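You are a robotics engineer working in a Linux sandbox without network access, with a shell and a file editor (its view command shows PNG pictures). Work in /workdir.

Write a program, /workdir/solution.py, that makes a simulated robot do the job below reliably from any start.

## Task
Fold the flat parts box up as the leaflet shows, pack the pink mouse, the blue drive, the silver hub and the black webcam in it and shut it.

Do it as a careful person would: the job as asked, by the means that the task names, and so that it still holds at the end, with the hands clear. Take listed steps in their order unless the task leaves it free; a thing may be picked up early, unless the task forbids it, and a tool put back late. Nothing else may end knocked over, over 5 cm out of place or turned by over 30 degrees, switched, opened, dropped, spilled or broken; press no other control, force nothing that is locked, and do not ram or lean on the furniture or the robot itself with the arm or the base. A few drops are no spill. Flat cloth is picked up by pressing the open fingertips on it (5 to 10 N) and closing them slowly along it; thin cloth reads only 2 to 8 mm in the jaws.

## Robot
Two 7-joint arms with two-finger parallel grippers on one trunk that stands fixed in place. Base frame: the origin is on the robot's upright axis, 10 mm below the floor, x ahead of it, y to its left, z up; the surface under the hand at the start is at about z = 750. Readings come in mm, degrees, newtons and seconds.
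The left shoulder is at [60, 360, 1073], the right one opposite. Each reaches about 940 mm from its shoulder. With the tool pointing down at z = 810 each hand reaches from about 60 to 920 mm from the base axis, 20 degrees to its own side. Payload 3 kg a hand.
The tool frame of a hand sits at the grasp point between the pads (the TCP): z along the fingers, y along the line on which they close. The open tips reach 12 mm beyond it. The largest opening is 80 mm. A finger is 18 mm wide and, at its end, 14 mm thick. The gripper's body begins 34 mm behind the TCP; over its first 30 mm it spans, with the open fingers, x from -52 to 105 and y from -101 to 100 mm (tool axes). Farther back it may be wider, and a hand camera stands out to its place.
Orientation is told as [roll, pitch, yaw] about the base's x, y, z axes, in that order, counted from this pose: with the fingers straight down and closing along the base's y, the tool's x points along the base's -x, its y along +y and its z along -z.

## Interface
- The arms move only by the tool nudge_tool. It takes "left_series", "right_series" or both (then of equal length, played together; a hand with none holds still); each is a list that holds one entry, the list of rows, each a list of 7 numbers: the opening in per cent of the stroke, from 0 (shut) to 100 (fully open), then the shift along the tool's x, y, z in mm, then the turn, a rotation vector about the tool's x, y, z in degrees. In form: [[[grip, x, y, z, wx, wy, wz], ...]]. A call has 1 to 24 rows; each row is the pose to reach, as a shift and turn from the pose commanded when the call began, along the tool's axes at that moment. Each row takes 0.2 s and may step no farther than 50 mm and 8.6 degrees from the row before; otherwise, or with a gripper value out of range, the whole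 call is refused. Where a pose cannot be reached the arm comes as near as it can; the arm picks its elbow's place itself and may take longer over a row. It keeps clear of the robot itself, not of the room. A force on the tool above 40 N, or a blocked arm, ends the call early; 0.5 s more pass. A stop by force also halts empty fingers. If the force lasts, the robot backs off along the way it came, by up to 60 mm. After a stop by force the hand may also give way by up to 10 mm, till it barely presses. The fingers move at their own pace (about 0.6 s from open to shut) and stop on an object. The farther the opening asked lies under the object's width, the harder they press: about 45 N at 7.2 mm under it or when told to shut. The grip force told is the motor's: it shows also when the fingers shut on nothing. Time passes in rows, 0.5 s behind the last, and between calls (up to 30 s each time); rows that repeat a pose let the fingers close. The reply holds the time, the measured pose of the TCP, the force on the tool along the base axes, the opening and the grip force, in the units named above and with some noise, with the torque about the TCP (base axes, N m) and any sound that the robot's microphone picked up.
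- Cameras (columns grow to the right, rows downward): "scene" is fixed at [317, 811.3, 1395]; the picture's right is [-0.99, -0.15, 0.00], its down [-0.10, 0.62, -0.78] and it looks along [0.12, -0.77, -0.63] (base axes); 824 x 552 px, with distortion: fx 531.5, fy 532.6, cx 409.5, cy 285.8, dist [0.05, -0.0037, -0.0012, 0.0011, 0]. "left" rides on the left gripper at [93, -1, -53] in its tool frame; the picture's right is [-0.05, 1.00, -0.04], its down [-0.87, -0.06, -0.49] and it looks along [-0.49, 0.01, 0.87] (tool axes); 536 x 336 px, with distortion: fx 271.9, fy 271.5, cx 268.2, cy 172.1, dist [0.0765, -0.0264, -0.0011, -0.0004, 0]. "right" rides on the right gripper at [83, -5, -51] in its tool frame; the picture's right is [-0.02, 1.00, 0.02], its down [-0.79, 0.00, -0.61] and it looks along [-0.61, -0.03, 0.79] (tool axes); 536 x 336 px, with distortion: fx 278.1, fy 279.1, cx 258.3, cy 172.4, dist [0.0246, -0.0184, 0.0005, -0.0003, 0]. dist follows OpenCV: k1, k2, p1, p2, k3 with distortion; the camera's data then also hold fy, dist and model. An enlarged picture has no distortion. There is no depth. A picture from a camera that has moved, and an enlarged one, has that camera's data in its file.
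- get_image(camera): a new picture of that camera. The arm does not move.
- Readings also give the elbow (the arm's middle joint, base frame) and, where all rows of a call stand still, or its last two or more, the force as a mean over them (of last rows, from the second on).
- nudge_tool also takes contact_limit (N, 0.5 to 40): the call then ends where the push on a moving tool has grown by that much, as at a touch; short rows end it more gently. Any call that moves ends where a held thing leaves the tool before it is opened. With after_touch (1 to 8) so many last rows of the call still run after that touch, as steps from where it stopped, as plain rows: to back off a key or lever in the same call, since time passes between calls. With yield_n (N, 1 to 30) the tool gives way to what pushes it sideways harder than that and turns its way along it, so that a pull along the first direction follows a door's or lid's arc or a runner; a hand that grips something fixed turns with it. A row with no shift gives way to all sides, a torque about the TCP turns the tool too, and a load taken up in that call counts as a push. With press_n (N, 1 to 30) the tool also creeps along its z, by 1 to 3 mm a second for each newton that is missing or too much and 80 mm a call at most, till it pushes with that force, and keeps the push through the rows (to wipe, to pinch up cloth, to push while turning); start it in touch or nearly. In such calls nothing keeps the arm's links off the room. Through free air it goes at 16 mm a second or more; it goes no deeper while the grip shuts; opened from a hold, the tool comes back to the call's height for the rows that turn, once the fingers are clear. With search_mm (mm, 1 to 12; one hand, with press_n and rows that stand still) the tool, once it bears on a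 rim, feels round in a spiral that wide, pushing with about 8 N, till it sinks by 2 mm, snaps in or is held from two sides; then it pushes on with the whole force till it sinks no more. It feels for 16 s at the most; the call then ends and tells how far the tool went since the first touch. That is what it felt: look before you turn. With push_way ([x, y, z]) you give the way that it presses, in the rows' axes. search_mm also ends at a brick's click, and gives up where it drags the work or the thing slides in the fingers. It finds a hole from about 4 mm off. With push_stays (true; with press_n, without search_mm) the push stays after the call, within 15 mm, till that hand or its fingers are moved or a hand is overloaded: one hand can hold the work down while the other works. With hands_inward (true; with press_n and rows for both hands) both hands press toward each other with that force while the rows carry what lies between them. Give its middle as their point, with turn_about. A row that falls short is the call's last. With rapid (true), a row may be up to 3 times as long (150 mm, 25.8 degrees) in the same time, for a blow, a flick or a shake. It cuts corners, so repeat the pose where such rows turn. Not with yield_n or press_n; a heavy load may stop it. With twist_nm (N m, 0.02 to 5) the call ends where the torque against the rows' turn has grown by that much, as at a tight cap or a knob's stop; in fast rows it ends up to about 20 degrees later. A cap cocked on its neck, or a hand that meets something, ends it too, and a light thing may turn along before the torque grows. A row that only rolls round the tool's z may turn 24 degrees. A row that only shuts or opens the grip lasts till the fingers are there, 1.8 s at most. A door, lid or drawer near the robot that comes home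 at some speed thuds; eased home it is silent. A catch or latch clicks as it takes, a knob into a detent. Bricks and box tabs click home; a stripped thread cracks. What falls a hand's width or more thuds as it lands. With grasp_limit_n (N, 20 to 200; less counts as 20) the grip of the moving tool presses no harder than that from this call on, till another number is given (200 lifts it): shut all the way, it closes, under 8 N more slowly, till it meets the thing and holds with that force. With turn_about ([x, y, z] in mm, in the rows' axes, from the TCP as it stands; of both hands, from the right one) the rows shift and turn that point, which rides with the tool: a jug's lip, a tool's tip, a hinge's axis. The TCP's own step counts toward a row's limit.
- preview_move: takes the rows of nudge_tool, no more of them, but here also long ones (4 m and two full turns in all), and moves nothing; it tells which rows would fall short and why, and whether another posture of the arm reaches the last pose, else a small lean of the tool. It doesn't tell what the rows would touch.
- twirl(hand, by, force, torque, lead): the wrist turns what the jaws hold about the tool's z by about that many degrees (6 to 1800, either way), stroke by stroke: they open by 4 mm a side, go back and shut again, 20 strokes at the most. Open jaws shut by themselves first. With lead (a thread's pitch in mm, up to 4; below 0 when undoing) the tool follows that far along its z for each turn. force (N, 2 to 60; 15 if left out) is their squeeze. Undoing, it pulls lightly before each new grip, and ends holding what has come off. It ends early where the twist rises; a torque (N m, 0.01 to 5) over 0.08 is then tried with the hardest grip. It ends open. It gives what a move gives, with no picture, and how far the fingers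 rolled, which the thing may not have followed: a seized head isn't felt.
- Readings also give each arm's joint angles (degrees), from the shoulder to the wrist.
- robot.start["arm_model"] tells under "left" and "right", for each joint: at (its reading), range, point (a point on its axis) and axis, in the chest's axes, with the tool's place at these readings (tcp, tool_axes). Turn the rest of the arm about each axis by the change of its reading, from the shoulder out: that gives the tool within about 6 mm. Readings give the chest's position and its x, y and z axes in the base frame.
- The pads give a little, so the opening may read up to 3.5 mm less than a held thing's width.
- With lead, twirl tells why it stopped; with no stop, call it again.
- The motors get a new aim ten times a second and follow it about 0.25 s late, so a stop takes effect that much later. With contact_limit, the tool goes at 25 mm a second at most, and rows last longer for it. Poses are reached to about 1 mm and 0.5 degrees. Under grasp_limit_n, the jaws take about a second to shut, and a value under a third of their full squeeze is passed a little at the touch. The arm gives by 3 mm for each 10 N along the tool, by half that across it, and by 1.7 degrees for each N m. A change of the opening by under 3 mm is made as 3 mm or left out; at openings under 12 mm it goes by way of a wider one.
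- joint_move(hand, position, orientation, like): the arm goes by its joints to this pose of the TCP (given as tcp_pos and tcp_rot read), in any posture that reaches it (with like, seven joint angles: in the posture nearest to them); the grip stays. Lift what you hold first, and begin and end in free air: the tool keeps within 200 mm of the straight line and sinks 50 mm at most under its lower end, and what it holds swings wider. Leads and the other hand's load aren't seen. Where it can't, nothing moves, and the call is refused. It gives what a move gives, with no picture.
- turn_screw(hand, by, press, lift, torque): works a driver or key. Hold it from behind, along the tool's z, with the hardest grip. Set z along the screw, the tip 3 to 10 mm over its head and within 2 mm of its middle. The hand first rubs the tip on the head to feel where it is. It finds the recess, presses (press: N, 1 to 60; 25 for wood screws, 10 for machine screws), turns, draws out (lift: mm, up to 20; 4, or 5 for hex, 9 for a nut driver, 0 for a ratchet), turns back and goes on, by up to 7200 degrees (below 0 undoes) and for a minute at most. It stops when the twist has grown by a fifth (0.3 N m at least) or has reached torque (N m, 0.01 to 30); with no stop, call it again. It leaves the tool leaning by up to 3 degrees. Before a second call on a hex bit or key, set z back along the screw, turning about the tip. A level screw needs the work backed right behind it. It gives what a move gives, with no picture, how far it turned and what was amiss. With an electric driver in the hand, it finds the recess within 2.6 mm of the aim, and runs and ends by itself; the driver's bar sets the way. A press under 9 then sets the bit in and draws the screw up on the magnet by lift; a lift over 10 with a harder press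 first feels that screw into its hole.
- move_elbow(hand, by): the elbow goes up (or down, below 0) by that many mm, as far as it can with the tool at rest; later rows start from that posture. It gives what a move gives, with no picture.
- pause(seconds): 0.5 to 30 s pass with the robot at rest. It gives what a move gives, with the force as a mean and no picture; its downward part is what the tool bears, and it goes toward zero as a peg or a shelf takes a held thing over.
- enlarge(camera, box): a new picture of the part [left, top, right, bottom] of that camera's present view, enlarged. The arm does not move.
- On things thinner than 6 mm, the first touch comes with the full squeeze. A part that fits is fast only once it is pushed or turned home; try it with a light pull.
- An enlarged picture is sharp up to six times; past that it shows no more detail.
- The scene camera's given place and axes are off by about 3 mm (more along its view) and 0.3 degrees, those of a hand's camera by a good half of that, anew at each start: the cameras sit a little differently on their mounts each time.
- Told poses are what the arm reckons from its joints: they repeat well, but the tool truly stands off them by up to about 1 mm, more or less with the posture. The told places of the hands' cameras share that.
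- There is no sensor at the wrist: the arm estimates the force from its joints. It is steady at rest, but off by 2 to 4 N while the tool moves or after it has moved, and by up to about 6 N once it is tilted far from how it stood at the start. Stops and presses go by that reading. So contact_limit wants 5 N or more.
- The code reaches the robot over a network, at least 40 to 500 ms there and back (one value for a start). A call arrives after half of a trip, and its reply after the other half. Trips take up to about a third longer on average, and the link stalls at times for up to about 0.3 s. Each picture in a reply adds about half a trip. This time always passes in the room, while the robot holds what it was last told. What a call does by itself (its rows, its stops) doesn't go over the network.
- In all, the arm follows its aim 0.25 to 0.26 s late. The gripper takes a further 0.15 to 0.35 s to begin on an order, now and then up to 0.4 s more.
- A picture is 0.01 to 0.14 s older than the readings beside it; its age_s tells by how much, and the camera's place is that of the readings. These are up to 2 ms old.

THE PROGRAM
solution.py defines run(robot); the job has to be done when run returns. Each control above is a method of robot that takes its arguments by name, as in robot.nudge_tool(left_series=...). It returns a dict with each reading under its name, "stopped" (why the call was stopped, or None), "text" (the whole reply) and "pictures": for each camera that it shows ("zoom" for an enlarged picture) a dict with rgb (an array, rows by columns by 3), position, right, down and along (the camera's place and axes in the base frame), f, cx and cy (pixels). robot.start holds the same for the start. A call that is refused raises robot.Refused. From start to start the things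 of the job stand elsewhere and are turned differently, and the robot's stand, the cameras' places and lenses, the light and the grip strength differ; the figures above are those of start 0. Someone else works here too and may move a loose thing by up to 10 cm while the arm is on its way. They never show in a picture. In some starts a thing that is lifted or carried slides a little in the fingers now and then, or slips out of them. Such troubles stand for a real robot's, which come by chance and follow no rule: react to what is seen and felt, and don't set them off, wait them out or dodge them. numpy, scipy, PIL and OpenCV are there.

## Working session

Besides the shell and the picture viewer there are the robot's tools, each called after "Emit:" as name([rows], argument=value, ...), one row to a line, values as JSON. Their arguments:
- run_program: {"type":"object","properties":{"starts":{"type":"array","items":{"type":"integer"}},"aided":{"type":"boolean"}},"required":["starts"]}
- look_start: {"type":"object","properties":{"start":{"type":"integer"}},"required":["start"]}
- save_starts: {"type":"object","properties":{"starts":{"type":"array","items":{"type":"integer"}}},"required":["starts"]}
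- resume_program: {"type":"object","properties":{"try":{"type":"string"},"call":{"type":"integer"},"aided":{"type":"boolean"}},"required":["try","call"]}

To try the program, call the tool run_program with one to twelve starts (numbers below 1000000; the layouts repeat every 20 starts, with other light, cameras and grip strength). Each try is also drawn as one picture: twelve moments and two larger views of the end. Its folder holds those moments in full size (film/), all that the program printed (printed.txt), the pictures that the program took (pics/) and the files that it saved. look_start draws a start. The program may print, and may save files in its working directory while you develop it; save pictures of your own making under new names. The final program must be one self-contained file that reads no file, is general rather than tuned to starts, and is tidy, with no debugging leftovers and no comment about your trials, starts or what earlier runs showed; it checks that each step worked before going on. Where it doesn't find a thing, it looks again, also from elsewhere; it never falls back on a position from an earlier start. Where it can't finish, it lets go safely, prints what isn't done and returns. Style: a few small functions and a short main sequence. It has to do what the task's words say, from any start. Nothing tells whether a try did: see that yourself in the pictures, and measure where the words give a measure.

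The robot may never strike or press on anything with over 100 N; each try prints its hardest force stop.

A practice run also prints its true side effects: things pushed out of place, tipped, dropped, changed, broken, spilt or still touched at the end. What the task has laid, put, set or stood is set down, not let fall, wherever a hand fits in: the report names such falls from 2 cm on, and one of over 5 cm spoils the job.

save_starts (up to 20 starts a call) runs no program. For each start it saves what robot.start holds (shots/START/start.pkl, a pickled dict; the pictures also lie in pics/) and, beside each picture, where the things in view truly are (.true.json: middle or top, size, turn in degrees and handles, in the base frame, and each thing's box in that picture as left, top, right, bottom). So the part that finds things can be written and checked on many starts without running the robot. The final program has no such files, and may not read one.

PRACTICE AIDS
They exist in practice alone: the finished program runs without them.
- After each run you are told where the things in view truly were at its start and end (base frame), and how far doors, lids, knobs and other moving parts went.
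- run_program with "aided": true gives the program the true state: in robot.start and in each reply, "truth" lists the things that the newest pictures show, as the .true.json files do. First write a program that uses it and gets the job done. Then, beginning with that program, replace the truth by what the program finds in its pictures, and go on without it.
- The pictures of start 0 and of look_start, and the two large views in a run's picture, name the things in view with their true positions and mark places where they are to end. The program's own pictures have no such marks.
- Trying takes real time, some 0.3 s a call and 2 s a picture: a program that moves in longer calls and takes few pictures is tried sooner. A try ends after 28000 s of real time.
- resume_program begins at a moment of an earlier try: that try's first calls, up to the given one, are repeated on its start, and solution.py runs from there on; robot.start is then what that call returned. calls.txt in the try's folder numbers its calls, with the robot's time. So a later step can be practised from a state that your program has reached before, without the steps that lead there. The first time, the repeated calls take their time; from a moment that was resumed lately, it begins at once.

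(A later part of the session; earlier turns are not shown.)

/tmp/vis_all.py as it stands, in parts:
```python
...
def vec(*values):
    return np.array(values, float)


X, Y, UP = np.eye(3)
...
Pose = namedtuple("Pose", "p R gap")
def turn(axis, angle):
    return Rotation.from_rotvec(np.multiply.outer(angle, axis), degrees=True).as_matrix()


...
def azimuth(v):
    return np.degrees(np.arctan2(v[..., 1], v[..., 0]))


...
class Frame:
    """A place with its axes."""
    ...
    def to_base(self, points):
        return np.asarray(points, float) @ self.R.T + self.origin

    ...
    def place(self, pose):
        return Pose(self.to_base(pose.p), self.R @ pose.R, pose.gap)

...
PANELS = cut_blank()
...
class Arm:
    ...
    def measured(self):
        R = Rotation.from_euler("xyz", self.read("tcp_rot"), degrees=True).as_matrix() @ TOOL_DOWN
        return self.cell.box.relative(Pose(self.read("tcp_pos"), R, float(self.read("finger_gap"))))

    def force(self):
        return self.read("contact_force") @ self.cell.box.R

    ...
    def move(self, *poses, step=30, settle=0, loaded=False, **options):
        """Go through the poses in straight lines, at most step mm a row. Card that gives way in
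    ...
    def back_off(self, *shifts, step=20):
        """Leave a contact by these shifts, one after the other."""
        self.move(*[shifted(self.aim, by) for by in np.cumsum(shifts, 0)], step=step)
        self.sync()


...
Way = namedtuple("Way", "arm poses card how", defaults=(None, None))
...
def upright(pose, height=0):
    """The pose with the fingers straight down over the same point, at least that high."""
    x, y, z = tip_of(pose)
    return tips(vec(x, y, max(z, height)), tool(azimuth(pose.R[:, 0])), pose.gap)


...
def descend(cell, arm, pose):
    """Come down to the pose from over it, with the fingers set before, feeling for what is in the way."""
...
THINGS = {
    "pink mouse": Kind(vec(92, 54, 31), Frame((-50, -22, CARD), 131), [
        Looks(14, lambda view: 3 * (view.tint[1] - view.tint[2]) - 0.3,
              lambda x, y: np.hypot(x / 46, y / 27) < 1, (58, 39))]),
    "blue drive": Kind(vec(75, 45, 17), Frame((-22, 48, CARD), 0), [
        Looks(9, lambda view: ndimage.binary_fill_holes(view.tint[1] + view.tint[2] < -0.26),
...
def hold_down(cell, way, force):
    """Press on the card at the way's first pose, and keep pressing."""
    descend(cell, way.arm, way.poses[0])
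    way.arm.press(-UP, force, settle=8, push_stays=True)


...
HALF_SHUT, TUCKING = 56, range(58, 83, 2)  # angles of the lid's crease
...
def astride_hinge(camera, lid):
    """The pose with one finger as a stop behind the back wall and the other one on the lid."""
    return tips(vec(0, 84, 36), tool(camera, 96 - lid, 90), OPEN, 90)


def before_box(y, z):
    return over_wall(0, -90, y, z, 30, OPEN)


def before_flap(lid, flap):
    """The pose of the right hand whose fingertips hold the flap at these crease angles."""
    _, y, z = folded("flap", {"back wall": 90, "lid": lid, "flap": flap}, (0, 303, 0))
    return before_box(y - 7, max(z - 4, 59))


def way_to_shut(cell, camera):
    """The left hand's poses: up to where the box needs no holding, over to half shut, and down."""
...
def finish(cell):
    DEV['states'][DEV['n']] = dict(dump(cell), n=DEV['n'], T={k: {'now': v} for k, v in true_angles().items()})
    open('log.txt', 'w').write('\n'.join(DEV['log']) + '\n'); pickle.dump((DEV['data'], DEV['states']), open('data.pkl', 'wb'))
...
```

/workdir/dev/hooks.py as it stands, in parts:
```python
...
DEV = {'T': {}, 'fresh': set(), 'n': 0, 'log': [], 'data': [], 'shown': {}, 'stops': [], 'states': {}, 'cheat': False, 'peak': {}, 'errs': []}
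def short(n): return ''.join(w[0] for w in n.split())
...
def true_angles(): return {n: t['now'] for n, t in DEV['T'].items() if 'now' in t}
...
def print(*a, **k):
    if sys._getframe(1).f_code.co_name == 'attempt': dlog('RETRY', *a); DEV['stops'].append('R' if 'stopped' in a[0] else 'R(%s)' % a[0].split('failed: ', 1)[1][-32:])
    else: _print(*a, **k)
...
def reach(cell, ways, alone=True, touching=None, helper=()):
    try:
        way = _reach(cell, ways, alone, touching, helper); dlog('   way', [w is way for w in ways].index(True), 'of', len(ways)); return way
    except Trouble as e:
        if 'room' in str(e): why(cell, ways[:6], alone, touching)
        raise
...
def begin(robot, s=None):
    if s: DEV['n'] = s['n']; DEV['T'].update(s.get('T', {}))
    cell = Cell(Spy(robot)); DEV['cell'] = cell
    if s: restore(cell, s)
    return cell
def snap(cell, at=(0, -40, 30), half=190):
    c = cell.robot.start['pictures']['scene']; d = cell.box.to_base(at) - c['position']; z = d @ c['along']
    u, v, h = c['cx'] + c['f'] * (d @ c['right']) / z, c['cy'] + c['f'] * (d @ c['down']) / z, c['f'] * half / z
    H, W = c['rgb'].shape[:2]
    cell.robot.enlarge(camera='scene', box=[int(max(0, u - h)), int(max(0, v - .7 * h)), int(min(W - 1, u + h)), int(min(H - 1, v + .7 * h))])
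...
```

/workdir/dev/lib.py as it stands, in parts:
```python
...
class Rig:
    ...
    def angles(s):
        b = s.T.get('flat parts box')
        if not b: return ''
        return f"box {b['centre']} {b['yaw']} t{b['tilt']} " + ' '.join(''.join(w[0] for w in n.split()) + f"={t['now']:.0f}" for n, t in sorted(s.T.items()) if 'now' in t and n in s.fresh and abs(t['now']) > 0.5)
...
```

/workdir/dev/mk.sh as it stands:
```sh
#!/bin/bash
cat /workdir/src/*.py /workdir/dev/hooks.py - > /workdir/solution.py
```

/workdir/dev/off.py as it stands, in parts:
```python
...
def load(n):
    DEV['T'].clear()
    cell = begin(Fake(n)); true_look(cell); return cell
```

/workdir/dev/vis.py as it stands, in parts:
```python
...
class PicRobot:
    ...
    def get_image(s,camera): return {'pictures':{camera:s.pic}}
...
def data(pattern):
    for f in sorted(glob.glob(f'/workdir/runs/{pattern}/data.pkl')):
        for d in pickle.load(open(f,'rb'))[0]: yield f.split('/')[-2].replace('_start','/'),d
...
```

```bash
cd /workdir && for s in 197 210; do paste <(grep get_image runs/131_start$s/calls.txt | cut -d' ' -f1,2 | tail -22) <(ls runs/131_start$s/pics | grep png | sort -n | tail -22) | tr '\n\t' '; '; echo; ls runs/131_start$s/film | tr '\n' ' '; done; cat dev/st; sed -n 1,200p src/45_sight.py; ls -d runs/12[67]_start* | tr '\n' ' '
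```

```text
688 1246.5 744_right.png;690 1248.1 746_right.png;693 1252.4 749_right.png;695 1254.1 751_right.png;748 1329.7 805_left.png;750 1330.8 807_left.png;753 1336.8 810_right.png;755 1338.0 812_right.png;791 1395.7 849_right.png;793 1396.8 851_right.png;796 1400.2 854_right.png;798 1401.4 856_right.png;819 1445.0 877_right.png;821 1446.1 879_right.png;823 1448.2 881_right.png;825 1449.4 883_right.png;855 1503.8 914_right.png;857 1505.0 916_right.png;859 1507.1 918_right.png;861 1508.2 920_right.png;914 1584.5 974_left.png;916 1585.6 976_left.png;
00_0s.png 01_40s.png 02_116s.png 03_167s.png 04_250s.png 05_385s.png 06_532s.png 07_813s.png 08_955s.png 09_1122s.png 10_1382s.png 11_1586s.png 668 1278.6 724_right.png;670 1280.5 726_right.png;682 1304.3 738_right.png;684 1306.3 740_right.png;687 1316.1 743_right.png;689 1318.0 745_right.png;701 1340.6 757_right.png;703 1342.5 759_right.png;705 1346.2 762_right.png;707 1348.1 764_right.png;760 1430.5 818_left.png;762 1431.9 820_left.png;765 1439.2 823_right.png;767 1441.3 825_right.png;803 1503.4 862_right.png;805 1504.8 864_right.png;807 1507.4 866_right.png;809 1508.7 868_right.png;826 1546.6 885_right.png;828 1548.0 887_right.png;845 1586.3 905_right.png;847 1587.6 907_right.png;
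00_0s.png 01_38s.png 02_118s.png 03_176s.png 04_251s.png 05_396s.png 06_546s.png 07_842s.png 08_986s.png 09_1153s.png 10_1417s.png 11_1622s.png #!/usr/bin/env python3
"""st run start call: the saved state as a literal"""
import sys,pickle,json
r,s,n=sys.argv[1:4]; d=pickle.load(open(f'/workdir/runs/{int(r):03d}_start{s}/data.pkl','rb'))[1][int(n)]
print(repr(json.loads(json.dumps(d))))
# ---------------------------------------------------------------- pictures

CARD_BROWN = 0.22
MOUNT_SPREAD = vec(1, 1, 2, 0.12, 0.12, 0.12, 0.5)


class View:
    """A picture of a hand's camera, without distortion, and where it was taken from."""

    def __init__(self, arm):
        picture = arm.robot.get_image(camera=arm.name)["pictures"][arm.name]
        self.arm = arm
        self.K = vec((picture["f"], 0, picture["cx"]),
                     (0, picture.get("fy", picture["f"]), picture["cy"]), (0, 0, 1))
        self.told = Frame(picture["position"],
                          R=vec(picture["right"], picture["down"], picture["along"]).T)
        self.mount(arm.mount)
        rgb, dist = np.float32(picture["rgb"]), np.float32(picture.get("dist", np.zeros(5)))
        self.colour = np.log(cv2.undistort(cv2.GaussianBlur(rgb, (0, 0), 1), self.K, dist) + 6)
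        self.seen = np.uint8(cv2.undistort(np.ones(rgb.shape[:2]), self.K, dist) > 0.99)
        self.mask_robot()
        if arm.white is None:
            arm.white = self.table_colour()

    def mask_robot(self):
        hand, other = self.arm.cell.box.place(self.arm.measured()), self.arm.cell.other(self.arm)
        for sign in (-1, 1):
            finger = [(x, sign * (hand.gap / 2 + y), z) for x in (-14, 14)
                      for y, z in ((-4, 16), (18, 16), (31, -30), (-4, -30))]
            pixels = np.int32(self.project(hand.p + finger @ hand.R.T))
            cv2.fillConvexPoly(self.seen, cv2.convexHull(pixels), 0)
        centres, radii = other.balls(other.joints())
        centres = self.camera.to_local(centres[0])
        grazing = np.sqrt(np.maximum(norm(centres) ** 2 - (radii + 6) ** 2, 1))
        self.seen[(self.rays @ centres.T > grazing).any(2)] = 0

    def table_colour(self):
        table = (650, 0, self.arm.cell.box.origin[2]) + square_grid(220, 5) * (1, 2, 1)
        colours = np.dstack([self.sample(part * self.seen, table) for part in cv2.split(self.colour)])
        return np.median(colours[(np.ptp(colours, axis=2) < 0.25) & (colours[..., 1] > 4)], 0)

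    def mount(self, error):
        """Correct the camera's told place by a shift and a turn along its own axes."""
        self.camera = Frame(self.told.to_base(error[:3]), R=self.told.R @ turn(error[3:6], 1))

    def project(self, points):
        rays = self.camera.to_local(points) @ self.K.T
        return rays[..., :2] / np.maximum(rays[..., 2:], 1)

    def sample(self, layer, points, outside=0):
        rows_columns = np.moveaxis(self.project(points), -1, 0)[::-1]
        return ndimage.map_coordinates(layer, rows_columns, float, order=1, cval=outside)

    @property
    def scale(self):
        """Pixels to a mm on the table under the camera."""
        return self.K[0, 0] / self.arm.cell.box.to_local(self.camera.origin)[2]

    @cached_property
    def rays(self):
        """The direction of each pixel in the camera's axes."""
        rays = np.dstack([*np.indices(self.seen.shape)[::-1], np.ones(self.seen.shape)])
        rays = rays @ np.linalg.inv(self.K).T
        return rays / norm(rays)[..., None]

    @cached_property
    def tint(self):
        """Brightness, red over green and green over blue, as logarithms against the table."""
        red, green, blue = np.moveaxis(self.colour - self.arm.white, -1, 0)
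        return green, red - green, green - blue

    @cached_property
    def card(self):
        """1 where the picture shows card, -1 where it shows something else, 0 where nothing."""
        _, reddish, yellowish = self.tint
        brown = reddish + yellowish - 2 * np.maximum(reddish - yellowish - 0.1, 0)
        return np.where(cv2.medianBlur(np.float32(brown), 5) > CARD_BROWN, 1, -1) * self.seen

    @cached_property
    def off_card(self):
        """The signed distance in pixels from the edge of the card."""
        outside, inside = (ndimage.distance_transform_edt(part) for part in (self.card < 1, self.card > -1))
        return cv2.GaussianBlur(outside - inside + self.card / 2, (0, 0), 1)


def covered(eye, outlines, points):
    """Which points lie, seen from the eye, within one of the convex outlines."""
    within = np.zeros(len(points), bool)
    for rays in (corners - eye for corners in outlines):
        walls = np.cross(rays, np.roll(rays, -1, 0))
        within |= ((points - eye) @ walls.T * (walls @ rays.mean(0)) > 0).all(1)
    return within


def silhouette(eye, outlines, spacing):
    """Points on the silhouette of the outlines, as mixtures of their corners, and the ways
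    outward from them."""
    corners, mixtures, ways = np.vstack(outlines), [], []
    for own in np.split(np.eye(len(corners)), np.cumsum(list(map(len, outlines[:-1])))):
        for a, b in zip(own, np.roll(own, -1, 0)):
            edge, spoke = (b - a) @ corners, (a - own.mean(0)) @ corners
            way, count = spoke - edge * (spoke @ edge) / (edge @ edge), int(norm(edge) / spacing) + 1
            mixtures += [a + (b - a) * (k + 0.5) / count for k in range(count)]
            ways += [way / norm(way)] * count
    points, ways = mixtures @ corners, np.array(ways)
    free = ~(covered(eye, outlines, points + 0.2 * ways) | covered(eye, outlines, points + 6 * ways))
    return np.array(mixtures)[free], ways[free]


def search(views, outlines, frame, reach, swing):
    """The place within that reach and swing where the outlines best match the card in view."""
    rims = [silhouette(frame.to_local(view.camera.origin), outlines, 25) for view in views]
    while reach > 4:
        steps, band = np.linspace(-reach, reach, 31 if reach > 40 else 9), np.clip(reach / 2, 4, 14)
        shifts = vec(*product(steps, steps, [0]))
        yaws = np.linspace(-swing, swing, max(7, int(swing / 6) * 2 + 1))
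        scores = -np.add.outer(np.abs(yaws) * 3, norm(shifts)) / 1000
        for (k, yaw), (view, (mixtures, ways)) in product(enumerate(yaws), zip(views, rims)):
            points = mixtures @ np.vstack(outlines)
            inner, outer = (view.sample(view.card, frame.moved(0, 0, yaw).to_base(points + by * ways)
                                        + shifts[:, None]) for by in (-band, band))
            scores[k] += (np.maximum(inner, 0) * np.maximum(-outer, 0) + np.minimum(inner, 0) / 2).sum(1)
        k, n = np.unravel_index(scores.argmax(), scores.shape)
        frame = frame.moved(*shifts[n, :2], yaws[k])
        reach, swing = 1.3 * (steps[1] - steps[0]), 1.3 * (yaws[1] - yaws[0])
    return frame


def misfit(view, outlines, frame):
    """A function that tells, for outlines and a frame near the given ones, by how many pixels
    the points of the silhouette miss the card's edge."""
    def points(shape, place):
        return mixtures @ place.to_base(np.vstack(shape))

    mixtures, _ = silhouette(frame.to_local(view.camera.origin), outlines, 5)
    well_seen = cv2.erode(view.seen, np.ones((13, 13)), borderValue=0)
    mixtures = mixtures[view.sample(well_seen, points(outlines, frame)) > 0.5]
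    return lambda *near: view.sample(view.off_card, points(*near), 9) - view.arm.mount[6]


def locate(views, outlines, frame, reach, swing):
    """The frame nearby that fits best, and the share of the silhouette that then fits."""
    frame = search(views, outlines, frame, reach, swing)
    misses = [misfit(view, outlines, frame) for view in views]
    result = least_squares(
        lambda x: np.concatenate([x / (8, 8, 3), *[miss(outlines, frame.moved(*x)) for miss in misses]]),
        np.zeros(3), loss="cauchy")
    return frame.moved(*result.x), np.sum(np.abs(result.fun[3:]) < 2 + reach / 60) / max(len(result.fun), 60)


def coverage(view, outlines, frame):
    """The pixels of card, less the other pixels, within the outlines."""
    within = np.zeros_like(view.seen)
    for corners in outlines:
        cv2.fillConvexPoly(within, np.int32(8 * view.project(frame.to_base(corners))), 1, shift=3)
    return view.card[within > 0].sum()


def gauge(views, frame, angles, name, candidates):
    """Of these angles for a crease, the one that the pictures speak for."""
    def merit(angle):
        outlines = faces({**angles, name: angle})
        return sum(coverage(view, outlines, frame) for view in views) - 3 * abs(angle - angles[name])

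    return max([angles[name], *candidates], key=merit)


def refine(views, frame, angles, names):
    """The box's frame and those crease angles fitted finely, and the share that then fits."""
    def changed(x):
        return {**angles, **{name: angles[name] + by for name, by in zip(names, x[3:])}}

    def residuals(x):
        outlines = faces(changed(x))
        return np.concatenate([x / spread, *[miss(outlines, frame.moved(*x[:3])) for miss in misses]])

    misses, spread = [misfit(view, faces(angles), frame) for view in views], [8, 8, 3] + [3] * len(names)
    result = least_squares(residuals, np.zeros(len(spread)), loss="cauchy", ftol=1e-3, max_nfev=25)
    return frame.moved(*result.x[:3]), changed(result.x), np.mean(np.abs(result.fun) < 2)


def match_box(views, frame, angles, loose):
    """Fit the box to the views from a place and crease angles that are about right, except for
    those of the loose panels."""
    def fit_from(place):
        guess = dict(angles)
        for name in loose:
            guess[name] = gauge(views, place, guess, name, range(-44 if "ear" in name else 0, 98, 4))
        for name in free:
            nearby = guess[name] + vec(-14, -8, -3, 3, 8, 14)
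            guess[name] = min(gauge(views, place, guess, name, nearby), 98)
        return refine(views, *refine(views, place, guess, free)[:2], free)

    free = [name for name in (COVER if angles["inner wall"] else PANELS) if angles[name] or name in loose]
    return max(map(fit_from, (frame, search(views, faces(angles), frame, 40, 8))), key=lambda fit: fit[2])


def calibrate(cell, views):
    """Fit the flat blank's place and both cameras' mounts to pictures from several sides."""
    blank = faces({})
runs/126_start144 runs/126_start145 runs/126_start146 runs/126_start149 runs/126_start150 runs/126_start151 runs/126_start152 runs/126_start154 runs/126_start155 runs/126_start156 runs/126_start157 runs/126_start159 runs/127_start160 runs/127_start161 runs/127_start162 runs/127_start163 runs/127_start164 runs/127_start165 runs/127_start166 runs/127_start167 runs/127_start169 runs/127_start172 runs/127_start174 runs/127_start178 
```

```bash
cd /workdir && sed -n '696,748p' runs/131_start197/calls.txt | awk '{printf "%s:%s%s ",$1,$2,($4=="nudge_tool"?"":"J")}'; echo; echo; sed -n '708,760p' runs/131_start210/calls.txt | awk '{printf "%s:%s%s ",$1,$2,($4=="nudge_tool"?"":"J")}'; grep -n "def hold_down" -A12 src/62_tray.py
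cat >> dev/hooks.py <<'E'
def from_truth(robot):
    cell = begin(robot); T = DEV['T']; b = T['flat parts box']
    cell.box = Frame(vec(*b['centre']) - UP * 1.5, b['yaw']); cell.angles.update(dict.fromkeys(PANELS, 90.0)); cell.angles.update(true_angles())
    return cell
def peek(robot):
    cell = from_truth(robot)
    print({short(n): round(v) for n, v in true_angles().items()}, cell.box.origin, cell.box.yaw, DEV['T']['flat parts box'].get('tilt'))
    for arm in cell.arms: m = arm.measured(); print(arm.name, m.p, azimuth(m.R[:, 0]), arm.force())
    print('nominal L', [(l, astride_hinge(180, l).p) for l in (56, 70, 82)], 'R', [(l, before_flap(l, min(110, 182 - l)).p) for l in (58, 70, 82)])
    snap(cell, (0, 0, 70), 170)
    return cell
E
dev/mk.sh <<'E'
def run(robot): peek(robot)
E
```

```text
696:1256.5 697:1257.4 698:1258.6 699:1260.2 700:1262.3 701:1265.8J 702:1266.5 703:1267.5 704:1268.9 705:1270.7 706:1276.0 707:1281.4 708:1283.6 709:1284.9 710:1287.3 711:1289.2 712:1292.0 713:1292.8 714:1293.7 715:1294.5 716:1295.4 717:1296.2 718:1297.1 719:1297.9 720:1298.8 721:1299.6 722:1300.5 723:1301.3 724:1302.2 725:1303.0 726:1304.0 727:1304.7 728:1305.7 729:1306.4 730:1307.4 731:1308.1 732:1308.9 733:1309.6 734:1310.4 735:1311.1 736:1311.9 737:1312.7 738:1313.4 739:1314.6 740:1315.7 741:1318.1 742:1318.8 743:1321.5 744:1324.2J 745:1325.5J 746:1328.3 747:1329.7J 748:1329.7J 

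708:1350.7 709:1351.8 710:1352.8 711:1354.5 712:1356.7 713:1360.3J 714:1361.2 715:1362.2 716:1363.7 717:1365.8 718:1371.3 719:1376.7 720:1379.0 721:1380.4 722:1382.9 723:1385.2 724:1388.1 725:1388.9 726:1390.0 727:1390.8 728:1391.9 729:1392.7 730:1393.8 731:1394.7 732:1395.7 733:1396.6 734:1397.6 735:1398.5 736:1399.5 737:1400.4 738:1401.4 739:1402.3 740:1403.4 741:1404.2 742:1405.3 743:1406.1 744:1407.0 745:1407.8 746:1408.7 747:1409.6 748:1410.4 749:1411.4 750:1412.2 751:1413.7 752:1415.0 753:1417.4 754:1418.3 755:1421.0 756:1424.5J 757:1426.0J 758:1428.9 759:1430.4J 760:1430.5J 57:def hold_down(cell, way, force):
58-    """Press on the card at the way's first pose, and keep pressing."""
59-    descend(cell, way.arm, way.poses[0])
60-    way.arm.press(-UP, force, settle=8, push_stays=True)
61-
62-
63-def at_left_edge(camera, angle, below):
64-    """The pose with the back of a finger on the left side and its tip that far below the edge."""
65-    lean = np.clip(angle / 4 - 4, -1, 15)
66-    cos, sin, _ = heading(max(angle, 90 - lean))
67-    edge = folded("left side", {"left side": angle}, (-146.5, -12, 0))
68-    return finger_back(edge + below * vec(cos, 0, -sin), tool(camera, lean, 180), 14, 0)
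69-
```

```bash
cd /workdir && dev/mk.sh <<'E'
def run(robot):
    cell = peek(robot); left, right = cell.arms
    nominal, now = before_flap(56, 105), cell.box.place(right.measured())
    yaw = azimuth(now.R[:, 0]) - azimuth(nominal.R[:, 0]); cell.box = Frame(now.p - Frame((0, 0, 0), yaw).to_base(nominal.p), yaw)
    print('belief', cell.box.origin, cell.box.yaw, left.measured().p)
    camera = 180 if abs(azimuth(left.measured().R[:, 0])) > 90 else 0
    down = [astride_hinge(camera, lid) for lid in TUCKING]
    try:
        for lid, pose in zip(TUCKING, down):
            left.move(pose, step=2)
            right.move(before_flap(lid, min(110, 182 - lid)), step=3)
            if lid in (66, 74, 82): snap(cell, (0, 0, 70), 170); robot.get_image(camera='right')
    except Trouble as e: print(e)
    finish(cell); print('\n'.join(DEV['log']))
E
```

```text
(no output)
```

Emit:
resume_program(try="131_start197", call=712, aided=true)

```text
start 197: the program ran to its end; ended at 1316 s after 37 calls; force stops 1, the hardest at 40 N; side effects: sp box back is still touched; sp box flap is still touched; picture: runs/132_start197/film.png
truly, at the start (base frame, mm): flat parts box middle [518.0, 16.0, 740.0], turned -23.0 degrees; pink mouse middle [631.0, -185.0, 754.0], turned 101.0 degrees; flat parts box inside top [519.0, 18.0, 742.0], turned -23.0 degrees; blue drive middle [373.0, -176.0, 747.0], turned -147.0 degrees; silver hub middle [588.0, -366.0, 747.0], turned -155.0 degrees; black webcam middle [405.0, -311.0, 752.0], turned -49.0 degrees; flat parts box left side middle [404.0, 64.0, 740.0], turned to 0.0 degrees (shut 90.0, open 0.0); flat parts box left front ear middle [363.0, -34.0, 740.0], turned to -0.0 degrees (shut 90.0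, open 0.0); flat parts box left back ear middle [444.0, 160.0, 740.0], turned to 0.0 degrees (shut 90.0, open 0.0); flat parts box front wall middle [478.0, -80.0, 740.0], turned to -0.0 degrees (shut 90.0, open 0.0); flat parts box wall top middle [468.0, -104.0, 740.0], turned to -0.0 degrees (shut 90.0, open 0.0); flat parts box back wall middle [559.0, 113.0, 740.0], turned to -0.0 degrees (shut 90.0, open 0.0); flat parts box inner wall middle [458.0, -127.0, 740.0], turned to 0.0 degrees (shut 90.0, open 0.0); flat parts box right front ear middle [591.0, -130.0, 740.0], turned to -0.0 degrees (shut 90.0, open 0.0); flat parts box left lid wing middle [493.0, 251.0, 740.0], turned to 0.0 degrees (shut 90.0, open 0.0); flat parts box right side middle [633.0, -32.0, 740.0], turned to 0.0 degrees (shut 90.0, open 0.0)
truly, at the end (base frame, mm): flat parts box middle [531.0, 150.0, 740.0], turned -13.0 degrees; flat parts box lid flap middle [515.0, 81.0, 796.0], turned to -87.2 degrees (shut 90.0, open 0.0); flat parts box wall top middle [514.0, 74.0, 786.0], turned to 88.0 degrees (shut 90.0, open 0.0); flat parts box lid middle [533.0, 157.0, 781.0], turned to 95.4 degrees (shut 90.0, open 0.0); flat parts box back wall middle [550.0, 231.0, 763.0], turned to 87.6 degrees (shut 90.0, open 0.0); flat parts box inner wall middle [515.0, 77.0, 764.0], turned to 91.1 degrees (shut 90.0, open 0.0); flat parts box front wall middle [513.0, 71.0, 763.0], turned to 89.3 degrees (shut 90.0, open 0.0); flat parts box left back ear middle [475.0, 244.0, 763.0], turned to 89.4 degrees (shut 90.0, open 0.0); flat parts box left lid wing middle [438.0, 177.0, 764.0], turned to 92.0 degrees (shut 90.0, open 0.0); flat parts box left side middle [432.0, 173.0, 763.0], turned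 to 90.3 degrees (shut 90.0, open 0.0); flat parts box right side middle [630.0, 128.0, 763.0], turned to 90.3 degrees (shut 90.0, open 0.0); box leaflet middle [858.0, -88.0, 872.0], turned -99.0 degrees
truly, parts that move: flat parts box left side turns from 90 (shut) to 0 (open) degrees: 0 at the start, 0 to 160.3 on the way, 90.3 at the end; flat parts box left front ear turns from 90 (shut) to 0 (open) degrees: -0 at the start, -69 to 169.2 on the way, 89.6 at the end; flat parts box left back ear turns from 90 (shut) to 0 (open) degrees: 0 at the start, -71.7 to 149.9 on the way, 89.4 at the end; flat parts box front wall turns from 90 (shut) to 0 (open) degrees: -0 at the start, -0.2 to 90.7 on the way, 89.3 at the end; flat parts box wall top turns from 90 (shut) to 0 (open) degrees: -0 at the start, -0 to 98.2 on the way, 88 at the end; flat parts box back wall turns from 90 (shut) to 0 (open) degrees: -0 at the start, -1.4 to 90.6 on the way, 87.6 at the end; flat parts box inner wall turns from 90 (shut) to 0 (open) degrees: 0 at the start, 0 to 110.1 on the way, 91.1 at the end; flat parts box right front ear turns from 90 (shut) to 0 (open) degrees: -0 at the start, -77.7 to 152.6 on the way, 89.6 at the end
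{'f': -93, 'bw': 86, 'l': 84, 'wt': 88, 'lbe': 89, 'rbe': 89, 'iw': 91, 'fw': 89, 'lw': 92, 'rw': 92} [532.  151.  738.5] -13.000000000000002 0
left [-1.1 62.9 72.2] 179.8 [0.2 0.7 0.5]
right [ -0.8 -66.9 118.2] -90.30000000000003 [-1.3 -3.5  3.7]
nominal L [(56, array([ 0. , 61.1, 70.9])), (70, array([ 0. , 53.3, 64.3])), (82, array([ 0. , 48.1, 57.3]))] R [(58, array([  0. , -67.5, 111. ])), (70, array([  0. , -76.6,  81.5])), (82, array([  0. , -83.5,  69.4]))]
belief [531.7 151.5 740.3] -13.30000000000004 [-1.  62.4 70.4]
#6 run l -1,53,60 ln38 F-2,3,-0 g79.9:1N  bw=87 f=-94 fw=89 iw=91 lbe=89 lw=92 l=84 rbe=89 rw=92 wt=88
#7 run r -0,-61,100 ln30 F-2,-2,4 g79.9:0N  f=-98 l=86
#8 run l -0,51,59 ln36 F-1,2,-1 g79.9:0N  box-0,-2,+0.3
#9 run r -0,-63,96 ln30 F-1,-3,3 g79.9:0N  box-0,-2,+0.3
#10 run l 0,51,58 ln34 F-0,2,-0 g79.9:1N  box-0,-2,+0.3
#11 run r -0,-65,91 ln30 F-2,-2,3 g79.9:0N  box-0,-2,+0.3 l=89
#12 run l -0,50,57 ln32 F-1,2,0 g79.9:1N  box-0,-2,+0.3
#13 run r -1,-67,86 ln30 F-2,-2,3 g79.9:0N  box-0,-2,+0.3 l=91
#14 run l -0,49,56 ln30 F-0,1,-1 g79.9:1N  box-0,-2,+0.3
#15 run r -1,-68,81 ln30 F-1,-2,3 g79.9:0N  box-0,-2,+0.3 l=93
#17 run l -0,48,54 ln28 F-0,2,-0 g79.9:1N  box-0,-2,+0.3 ls=90 rs=90
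#18 run r -0,-69,76 ln30 F-2,-3,3 g79.9:0N  box-0,-2,+0.3 l=95
#19 run l 0,48,53 ln26 F-2,2,0 g79.9:0N  box-0,-2,+0.3
#20 run r -1,-69,74 ln30 F-4,-2,10 g79.9:0N  box-0,-2,+0.3
#21 run l 0,47,52 ln24 F0,3,-1 g79.9:1N oF-4,-2,10 box-0,-2,+0.3
#22 run r -0,-70,74 ln31 F-5,-2,19 g79.9:0N  box-0,-2,+0.3 f=-96
#23 run l -1,46,51 ln22 F-1,4,-2 g79.9:1N oF-5,-2,19 box-0,-2,+0.3
#24 run r -0,-70,74 ln31 F-5,-2,29 g79.9:0N  box-0,-2,+0.3
#26 run l -1,46,50 ln20 F-1,3,-1 g79.9:1N oF-5,-2,29 box-0,-2,+0.3
#27 run r -0,-72,73 ln31 F-6,-2,33 g79.9:0N  box-0,-2,+0.3 f=-94
#28 run l -1,45,49 ln18 F1,3,-2 g79.9:0N oF-6,-2,34 box-0,-2,+0.3
#29 run r -0,-73,74 ln31 F-7,-3,32 g79.9:0N  box-0,-2,+0.3 f=-92
#30 run l -1,45,47 ln16 F-1,3,0 g79.9:1N oF-7,-4,33 box-0,-2,+0.3
#31 run r -0,-75,73 ln31 F-7,-6,33 g79.9:0N  box-0,-2,+0.3 f=-89
#32 run l -1,45,46 ln14 F-2,2,1 g79.9:0N oF-7,-6,33 box-0,-2,+0.3
#33 run r -0,-76,73 ln31 F-8,-6,33 g79.9:0N  box-0,-2,+0.3
```

Emit:
resume_program(try="131_start210", call=724, aided=true)

```text
start 210: the program ran to its end; ended at 1415 s after 34 calls; force stops 2, the hardest at 45 N; side effects: sp box lid is still touched; sp box flap is still touched; picture: runs/133_start210/film.png
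truly, at the start (base frame, mm): flat parts box middle [521.0, 248.0, 749.0], turned 30.0 degrees; pink mouse middle [505.0, -234.0, 763.0], turned -170.0 degrees; flat parts box inside top [520.0, 249.0, 751.0], turned 30.0 degrees; blue drive middle [659.0, -190.0, 756.0], turned -14.0 degrees; silver hub middle [554.0, -19.0, 757.0], turned 27.0 degrees; black webcam middle [678.0, 35.0, 762.0], turned -118.0 degrees; flat parts box left side middle [414.0, 185.0, 749.0], turned to 0.0 degrees (shut 90.0, open 0.0); flat parts box front wall middle [574.0, 158.0, 749.0], turned to -0.0 degrees (shut 90.0, open 0.0); flat parts box left front ear middle [468.0, 93.0, 749.0], turned to -0.0 degrees (shut 90.0, open 0.0); flat parts box wall top middle [587.0, 136.0, 749.0], turned to -0.0 degrees (shut 90.0, open 0.0); flat parts box back wall middle [468.0, 338.0, 749.0], turned to -0.0 degrees (shut 90.0, open 0.0); flat parts box left back ear middle [362.0, 274.0, 749.0], turned to 0.0 degrees (shut 90.0, open 0.0); flat parts box inner wall middle [600.0, 114.0, 749.0], turned to 0.0 degrees (shut 90.0, open 0.0); flat parts box right side middle [628.0, 311.0, 749.0], turned to 0.0 degrees (shut 90.0, open 0.0); flat parts box right front ear middle [682.0, 219.0, 749.0], turned to -0.0 degrees (shut 90.0, open 0.0); flat parts box right back ear middle [575.0, 400.0, 749.0], turned to 0.0 degrees (shut 90.0, open 0.0)
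truly, at the end (base frame, mm): flat parts box middle [529.0, 96.0, 749.0], turned -12.0 degrees; pink mouse middle [475.0, 90.0, 766.0], turned -153.0 degrees; blue drive middle [517.0, 151.0, 759.0], turned -11.0 degrees; silver hub middle [589.0, 115.0, 760.0], turned 102.0 degrees; flat parts box wall top middle [513.0, 19.0, 794.0], turned to 89.6 degrees (shut 90.0, open 0.0); flat parts box back wall middle [546.0, 177.0, 772.0], turned to 85.3 degrees (shut 90.0, open 0.0); flat parts box inner wall middle [514.0, 22.0, 772.0], turned to 89.5 degrees (shut 90.0, open 0.0); flat parts box front wall middle [512.0, 15.0, 772.0], turned to 89.4 degrees (shut 90.0, open 0.0); flat parts box lid middle [536.0, 128.0, 850.0], turned to 48.1 degrees (shut 90.0, open 0.0); flat parts box lid flap middle [526.0, 82.0, 888.0], turned to 154.4 degrees (shut 90.0, open 0.0); flat parts box right back ear middle [619.0, 157.0, 771.0], turned to 89.9 degrees (shut 90.0, open 0.0); flat parts box left back ear middle [471.0, 188.0, 772.0], turned to 89.2 degrees (shut 90.0, open 0.0); flat parts box left lid wing middle [439.0, 133.0, 840.0], turned to 93.3 degrees (shut 90.0, open 0.0); flat parts box left side middle [430.0, 116.0, 772.0], turned to 89.7 degrees (shut 90.0, open 0.0); flat parts box right lid wing middle [627.0, 94.0, 840.0], turned to 93.1 degrees (shut 90.0, open 0.0); flat parts box right side middle [628.0, 75.0, 772.0], turned to 90.4 degrees (shut 90.0, open 0.0)
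truly, parts that move: flat parts box left side turns from 90 (shut) to 0 (open) degrees: 0 at the start, 0 to 157.4 on the way, 89.7 at the end; flat parts box front wall turns from 90 (shut) to 0 (open) degrees: -0 at the start, -0.2 to 90.7 on the way, 89.4 at the end; flat parts box left front ear turns from 90 (shut) to 0 (open) degrees: -0 at the start, -63.9 to 135.3 on the way, 89.6 at the end; flat parts box wall top turns from 90 (shut) to 0 (open) degrees: -0 at the start, -0 to 98.3 on the way, 89.6 at the end; flat parts box back wall turns from 90 (shut) to 0 (open) degrees: -0 at the start, -1.4 to 90.6 on the way, 85.3 at the end; flat parts box left back ear turns from 90 (shut) to 0 (open) degrees: 0 at the start, -64.5 to 150 on the way, 89.2 at the end; flat parts box inner wall turns from 90 (shut) to 0 (open) degrees: 0 at the start, 0 to 110.9 on the way, 89.5 at the end; flat parts box right side turns from 90 (shut) to 0 (open) degrees: 0 at the start, 0 to 162.4 on the way, 90.4 at the end
998 0
left [ -0.5 114.9  72. ] 179.5 [-0.8  3.1  0.8]
right [ -0.7 -15.7 116.5] -90.40000000000002 [-0.7 -0.8  2. ]
nominal L [(56, array([ 0. , 61.1, 70.9])), (70, array([ 0. , 53.3, 64.3])), (82, array([ 0. , 48.1, 57.3]))] R [(58, array([  0. , -67.5, 111. ])), (70, array([  0. , -76.6,  81.5])), (82, array([  0. , -83.5,  69.4]))]
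belief [535.6 147.7 747.6] -11.400000000000022 [-0.7 63.3 71.9]
the left arm stopped in row 1 (left hand): the force on the tool passed its limit at 45 N (the readings are from after the stop); the commanded pose is now the measured one
#6 run l 0,52,61 ln38 F-2,1,5 g80.2:0N  box+1,-52,+0.4 bw=90 f=94 fw=89 iw=90 lbe=90 lw=93 l=25 rbe=90 rw=93 wt=90
#7 run r -0,-62,103 ln30 F-2,-3,6 g80.2:0N  box+1,-52,+0.4 bw=88 f=96 l=29
#8 run l 0,52,62 ln36 F-5,6,6 g79.8:0N oF-3,-4,6 box+1,-52,+0.4
#9 run r -0,-64,98 ln31 F-3,-4,8 g80.2:0N oF-4,5,5 box+1,-52,+0.4 f=106 l=30
#10 run l 0,52,62 ln35 F-4,6,9 g79.8:0N oF-3,-5,6 box+1,-52,+0.4
#11 run r 0,-66,94 ln31 F-1,-6,6 g80.2:0N oF-4,4,9 box+1,-52,+0.4 f=117 l=33
#12 run l 1,53,62 ln33 F-3,8,13 g79.8:0N oF-2,-8,5 box+1,-52,+0.4
#13 run r 0,-68,89 ln31 F-1,-7,4 g80.2:0N oF-3,7,10 box+2,-51,+0.4 bw=85 f=129 l=37
#14 run l 1,52,62 ln31 F-3,10,16 g79.8:0N oF-1,-7,3 box+2,-51,+0.4 f=133
#15 run r 0,-70,83 ln31 F-2,-9,5 g80.2:0N oF-2,10,13 box+2,-51,+0.4 bw=83 f=146 l=43
#17 run l 1,52,61 ln30 F-6,11,16 g79.8:0N oF-2,-9,3 box+2,-51,+0.4 f=153
#18 run r -0,-71,76 ln31 F-1,-9,2 g80.2:0N oF-5,7,16 box+2,-51,+0.4 f=163 l=45
#19 run l 2,50,61 ln28 F-6,8,19 g80.2:0N oF-2,-9,-0 box+2,-51,+0.4 bw=85 f=170
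#20 run r -0,-72,70 ln31 F-1,-6,1 g80.2:0N oF-4,6,18 box+2,-51,+0.4
#21 run l 2,49,62 ln26 F-5,11,20 g80.2:0N oF-1,-7,-1 box+2,-51,+0.4
#22 run r -1,-73,66 ln31 F-1,-8,1 g80.2:0N oF-4,10,19 box+2,-51,+0.4 l=47
#23 run l 2,49,61 ln24 F-6,11,26 g80.2:0N oF-2,-9,-1 box+2,-51,+0.4
#24 run r -0,-75,61 ln31 F-1,-9,0 g80.2:0N oF-6,12,23 box+2,-51,+0.4 bw=82 f=167 l=53
#26 run l 2,50,61 ln22 F-9,12,27 g79.4:0N oF-2,-10,-2 box+3,-51,+0.4 ls=90
#27 run r -0,-77,58 ln31 F-1,-10,-2 g80.2:0N oF-8,12,26 box+3,-51,+0.4 l=55
#28 run l 3,50,61 ln21 F-7,14,31 g79.4:0N oF-1,-11,-4 box+3,-52,+0.4
#29 run r 0,-79,57 ln31 F-1,-10,-5 g80.2:0N oF-6,12,30 box+3,-52,+0.4 f=166
#30 run l 3,49,62 ln19 F-8,16,36 g79.8:0N oF-1,-11,-6 box+3,-52,+0.4
#31 run r 0,-80,56 ln31 F-1,-11,-6 g80.2:0N oF-7,16,35 box+3,-52,+0.4
#32 run l 5,49,66 ln19 F-1,3,9 g80.2:0N  box+4,-52,-0.6 bw=86 f=154 l=47
   !! stopped in row 1 (left hand): 45 N
```

```bash
cd /workdir && python - <<'E'
import pickle
for r in ('126_start157','126_start150'):
    d=pickle.load(open(f'runs/{r}/data.pkl','rb'))[1]; k=sorted(d)[-2]; print(sorted(d)[-3:],d[k]['leaflet'],d[k]['table'],{a:round(v) for a,v in d[k]['angles'].items() if a in('back wall','lid','flap')})
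E
dev/lg 126 157 0 0 >/dev/null; sed -n '/===== shut/,$p' runs/126_start157/log.txt | cut -c1-130 | head -26
```

```text
[663, 682, 742] ([765.7505604729363, -71.44356878951618, 738.6], -7.753313242673825) ([306.2949178274158, 16.346625731700637, 738.6], -5.0) {'back wall': 12, 'lid': 0, 'flap': 88}
[619, 637, 698] ([822.773227018577, 172.44201708423395, 747.8000182770405], 9.019472024315723) ([349.6290018942326, 247.37247326751844, 747.8000182770405], 5.0) {'back wall': 11, 'lid': 0, 'flap': 77}
===== shut
#683 reach r -0,-71,231 ln0 F-1,0,-1 g79.7:0N  
   way 0 of 1
#685 views_ove r 0,-71,117 ln0 F-0,1,-0 g79.7:0N  
#686 LOOK True {} 
#687 descend r -0,-70,110 ln30 F1,-0,3 g79.7:0N  
#688 descend r -0,-71,110 ln30 F1,-1,3 g79.7:0N  
#689 descend r 0,-71,77 ln30 F0,-0,2 g79.7:0N  
#690 descend r 0,-71,53 ln30 F0,-0,9 g79.7:0N  
#691 hold_down r 0,-71,53 ln30 F-2,-1,18 g79.7:0N  
#692 reach l 0,329,110 ln22 F-1,-0,2 g79.7:0N oF-2,-0,17 
   way 0 of 2
#693 descend l -0,329,110 ln22 F-1,-0,2 g79.7:0N oF-2,-1,17 
#694 descend l -0,329,110 ln22 F-1,-0,2 g79.7:0N oF-2,-1,17 
#695 descend l -0,328,56 ln22 F-0,-1,2 g79.7:0N oF-2,-1,18 
#696 descend l -0,329,9 ln22 F0,-0,2 g79.7:0N oF-2,-1,17 
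#697 swing_lid l -0,177,153 ln22 F-0,2,-0 g79.7:0N oF-2,-1,18 l=6
#698 swing_lid l -0,36,141 ln26 F-1,-1,3 g79.7:0N oF-1,-2,18 l=36
#699 swing_lid l -0,50,115 ln30 F-1,-1,3 g79.7:0N oF-1,-1,17 bw=91 l=39
#700 swing_lid r -1,-115,65 ln30 F2,0,2 g79.7:0N  
#701 swing_lid l 1,54,63 ln40 F0,1,3 g79.7:0N  box+1,-10,-0.5 lbe=90 l=50 rbe=90
#702 tuck_flap r 1,-52,166 ln30 F0,0,3 g79.7:0N  box+1,-10,-0.5
#703 tuck_flap r 1,-63,106 ln30 F1,-5,6 g79.7:0N  bw=84 f=94 l=64
#704 tuck_flap l 1,54,62 ln38 F-0,2,3 g79.7:0N  
#705 tuck_flap r 1,-63,100 ln30 F2,-4,6 g79.7:0N  f=98
#706 tuck_flap l 0,54,60 ln36 F-2,3,3 g80.0:1N oF1,-4,6 l=67
```

```bash
cd /workdir && cat >> dev/hooks.py <<'E'
def at_shut(robot):
    """state for 131_start197 @695 and 131_start210 @707"""
    cell = from_truth(robot); z = cell.box.origin[2]
    cell.leaflet, cell.table = (Frame((765.75, -71.4, z), -7.75), Frame((306, 16, z), -5)) if z < 743 else (Frame((822.8, 172.4, z), 9.0), Frame((349.6, 247.4, z), 5))
    nominal, now = upright(before_box(-71, 52)), cell.box.place(cell.right.measured())
    yaw = azimuth(now.R[:, 0]) - azimuth(nominal.R[:, 0]); o = now.p - Frame((0, 0, 0), yaw).to_base(nominal.p); cell.box = Frame((*o[:2], z + .2), yaw)
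    for n, k in THINGS.items(): cell.things[n] = Frame(cell.box.to_base(k.place.origin), cell.box.yaw + k.place.yaw)
    cell.work = 'lid'
    return cell
E
dev/mk.sh <<'E'
def fine(arm, *poses, n=4):
    for pose in poses:
        last = arm.aim; swing = Rotation.from_matrix(last.R.T @ pose.R).as_rotvec(degrees=True)
        for t in np.arange(1, n + 1) / n: arm.move(Pose(last.p + (pose.p - last.p) * t, last.R @ turn(swing, t), pose.gap), step=10)
def run(robot):
    cell = at_shut(robot); left, right = cell.arms
    try:
        hold_down(cell, Way(cell.right, [before_box(-71, 52)]), 18)
        up, over, down = reach(cell, [way_to_shut(cell, camera) for camera in (180, 0)], alone=False).how
        descend(cell, left, up[0])
        left.move(*up[:6], step=12)
        for p in up[6:]: left.move(p, step=12)
        snap(cell, (0, 0, 70), 170)
        right.back_off(18 * UP, -45 * Y)
        fine(left, *over, n=3)
        fine(right, before_box(-115, 175), before_flap(HALF_SHUT - 10, 0), n=2)
        for flap in range(15, 106, 15): right.move(before_flap(HALF_SHUT, flap), step=8)
    except Trouble as e: print(e)
    finish(cell); print('\n'.join(DEV['log'][3:]))
E
```

```text
(no output)
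```

Emit:
resume_program(try="131_start197", call=695, aided=true)

```text
start 197: the program ran to its end; ended at 1306 s after 40 calls; force stops 1, the hardest at 40 N; side effects: sp box back is still touched; sp box flap is still touched; picture: runs/134_start197/film.png
truly, at the start (base frame, mm): flat parts box middle [518.0, 16.0, 740.0], turned -23.0 degrees; pink mouse middle [631.0, -185.0, 754.0], turned 101.0 degrees; flat parts box inside top [519.0, 18.0, 742.0], turned -23.0 degrees; blue drive middle [373.0, -176.0, 747.0], turned -147.0 degrees; silver hub middle [588.0, -366.0, 747.0], turned -155.0 degrees; black webcam middle [405.0, -311.0, 752.0], turned -49.0 degrees; flat parts box left side middle [404.0, 64.0, 740.0], turned to 0.0 degrees (shut 90.0, open 0.0); flat parts box left front ear middle [363.0, -34.0, 740.0], turned to -0.0 degrees (shut 90.0, open 0.0); flat parts box left back ear middle [444.0, 160.0, 740.0], turned to 0.0 degrees (shut 90.0, open 0.0); flat parts box front wall middle [478.0, -80.0, 740.0], turned to -0.0 degrees (shut 90.0, open 0.0); flat parts box wall top middle [468.0, -104.0, 740.0], turned to -0.0 degrees (shut 90.0, open 0.0); flat parts box back wall middle [559.0, 113.0, 740.0], turned to -0.0 degrees (shut 90.0, open 0.0); flat parts box inner wall middle [458.0, -127.0, 740.0], turned to 0.0 degrees (shut 90.0, open 0.0); flat parts box right front ear middle [591.0, -130.0, 740.0], turned to -0.0 degrees (shut 90.0, open 0.0); flat parts box left lid wing middle [493.0, 251.0, 740.0], turned to 0.0 degrees (shut 90.0, open 0.0); flat parts box right side middle [633.0, -32.0, 740.0], turned to 0.0 degrees (shut 90.0, open 0.0)
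truly, at the end (base frame, mm): flat parts box middle [530.0, 150.0, 740.0], turned -13.0 degrees; pink mouse middle [477.0, 139.0, 757.0], turned 30.0 degrees; flat parts box inside top [530.0, 152.0, 742.0], turned -13.0 degrees; blue drive middle [521.0, 203.0, 750.0], turned 167.0 degrees; silver hub middle [590.0, 162.0, 750.0], turned -80.0 degrees; black webcam middle [542.0, 127.0, 755.0], turned -57.0 degrees; flat parts box lid flap middle [518.0, 99.0, 846.0], turned to 95.4 degrees (shut 90.0, open 0.0); flat parts box lid middle [535.0, 171.0, 824.0], turned to 66.6 degrees (shut 90.0, open 0.0); flat parts box back wall middle [549.0, 232.0, 763.0], turned to 82.9 degrees (shut 90.0, open 0.0); flat parts box wall top middle [512.0, 73.0, 786.0], turned to 85.9 degrees (shut 90.0, open 0.0); flat parts box right back ear middle [622.0, 209.0, 763.0], turned to 89.1 degrees (shut 90.0, open 0.0); flat parts box left back ear middle [474.0, 244.0, 763.0], turned to 89.1 degrees (shut 90.0, open 0.0); flat parts box inner wall middle [513.0, 77.0, 764.0], turned to 93.1 degrees (shut 90.0, open 0.0); flat parts box front wall middle [511.0, 70.0, 763.0], turned to 89.4 degrees (shut 90.0, open 0.0); flat parts box right lid wing middle [625.0, 138.0, 811.0], turned to 93.6 degrees (shut 90.0, open 0.0); flat parts box left lid wing middle [439.0, 181.0, 811.0], turned to 93.5 degrees (shut 90.0, open 0.0)
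truly, parts that move: flat parts box left side turns from 90 (shut) to 0 (open) degrees: 0 at the start, 0 to 160.3 on the way, 90.3 at the end; flat parts box left front ear turns from 90 (shut) to 0 (open) degrees: -0 at the start, -69 to 169.2 on the way, 89.6 at the end; flat parts box left back ear turns from 90 (shut) to 0 (open) degrees: 0 at the start, -71.7 to 149.9 on the way, 89.1 at the end; flat parts box front wall turns from 90 (shut) to 0 (open) degrees: -0 at the start, -0.2 to 90.7 on the way, 89.4 at the end; flat parts box wall top turns from 90 (shut) to 0 (open) degrees: -0 at the start, -0 to 98.2 on the way, 85.9 at the end; flat parts box back wall turns from 90 (shut) to 0 (open) degrees: -0 at the start, -1.4 to 90.6 on the way, 82.9 at the end; flat parts box inner wall turns from 90 (shut) to 0 (open) degrees: 0 at the start, 0 to 110.1 on the way, 93.1 at the end; flat parts box right front ear turns from 90 (shut) to 0 (open) degrees: -0 at the start, -77.7 to 152.6 on the way, 89.6 at the end
#8 descend r 0,-70,53 ln30 F-1,-1,4 g79.9:0N  rw=94
#9 hold_down r 0,-70,53 ln30 F-5,-2,18 g79.9:0N  
#10 reach l -0,328,110 ln22 F-1,-0,0 g79.6:0N oF-5,-3,19 f=55
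   way 0 of 2
#11 descend l -0,328,110 ln22 F-1,0,0 g79.6:0N oF-5,-3,18 
#12 descend l -0,328,110 ln22 F-1,0,0 g79.6:0N oF-5,-3,18 
#13 descend l -1,328,55 ln22 F0,0,0 g79.6:0N oF-5,-3,19 
#14 descend l -1,328,10 ln22 F-1,-0,0 g79.6:0N oF-5,-2,18 
#15 run l 0,196,143 ln22 F-1,1,-0 g79.6:0N oF-5,-3,18 bw=52 l=5
#16 run l -1,159,162 ln22 F-1,-0,-0 g79.6:0N oF-4,-2,18 bw=62 l=6
#17 run l -0,121,174 ln22 F-1,1,-0 g79.6:0N oF-5,-2,18 bw=74
#18 run l -0,82,178 ln22 F0,1,0 g79.6:0N oF-4,-2,18 bw=87 l=8
#19 run l -0,52,175 ln22 F-0,0,1 g79.6:0N oF-4,-1,18 bw=91 l=16
#20 run l -0,21,165 ln22 F-0,1,1 g79.6:0N oF-4,-2,18 l=29
#21 run l -0,50,115 ln30 F-1,-1,2 g79.9:0N oF-4,-2,18 lbe=90 l=40 rbe=90
#23 run r -0,-115,64 ln30 F-1,0,1 g79.9:0N  
#24 fine l -0,55,98 ln36 F-0,0,0 g79.6:0N  box-0,-2,+0.2
#25 fine l -0,60,82 ln41 F1,-0,1 g79.9:1N  box-0,-3,+0.2
#26 fine l 0,65,65 ln46 F-0,-1,2 g79.9:1N  box-0,-3,+0.2 l=42
#27 fine l 0,62,65 ln44 F0,0,0 g79.9:0N  box-1,-6,+0.2 l=44
#28 fine l -0,58,64 ln42 F0,1,1 g79.6:0N  box-1,-9,+0.2 l=46
#29 fine l -0,54,63 ln40 F-1,0,1 g79.9:1N  box-0,-12,+0.2 l=49
#30 fine r -0,-115,119 ln30 F-1,0,2 g79.9:0N  box-0,-12,+0.2
#31 fine r -0,-116,174 ln30 F-2,-0,1 g79.9:0N  box-0,-12,+0.2
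#32 fine r 0,-84,170 ln30 F-2,-1,1 g79.9:0N  box-0,-12,+0.2
#33 fine r 0,-53,166 ln30 F-2,0,0 g79.9:0N  box-0,-12,+0.2
#34 run r 0,-75,137 ln30 F-1,1,2 g79.9:0N  box-0,-12,+0.2 l=51
#35 run r -0,-77,130 ln30 F-2,-0,3 g79.9:0N  box-0,-12,+0.2 f=62
#36 run r 0,-77,125 ln30 F-2,-2,2 g79.9:0N  box-0,-12,+0.2 f=66 l=54
#37 run r 0,-75,118 ln30 F-1,-2,3 g79.9:0N  box-0,-11,+0.2 bw=84 l=63
#38 run r 0,-72,113 ln30 F-1,-1,3 g79.9:0N  box-0,-7,+0.2 l=66
#39 run r 0,-67,109 ln30 F-0,-3,4 g79.9:0N  box-0,-4,+0.2 f=78
#40 run r 0,-63,106 ln30 F-1,-5,5 g79.9:0N  box-0,-3,+0.2 f=95
```

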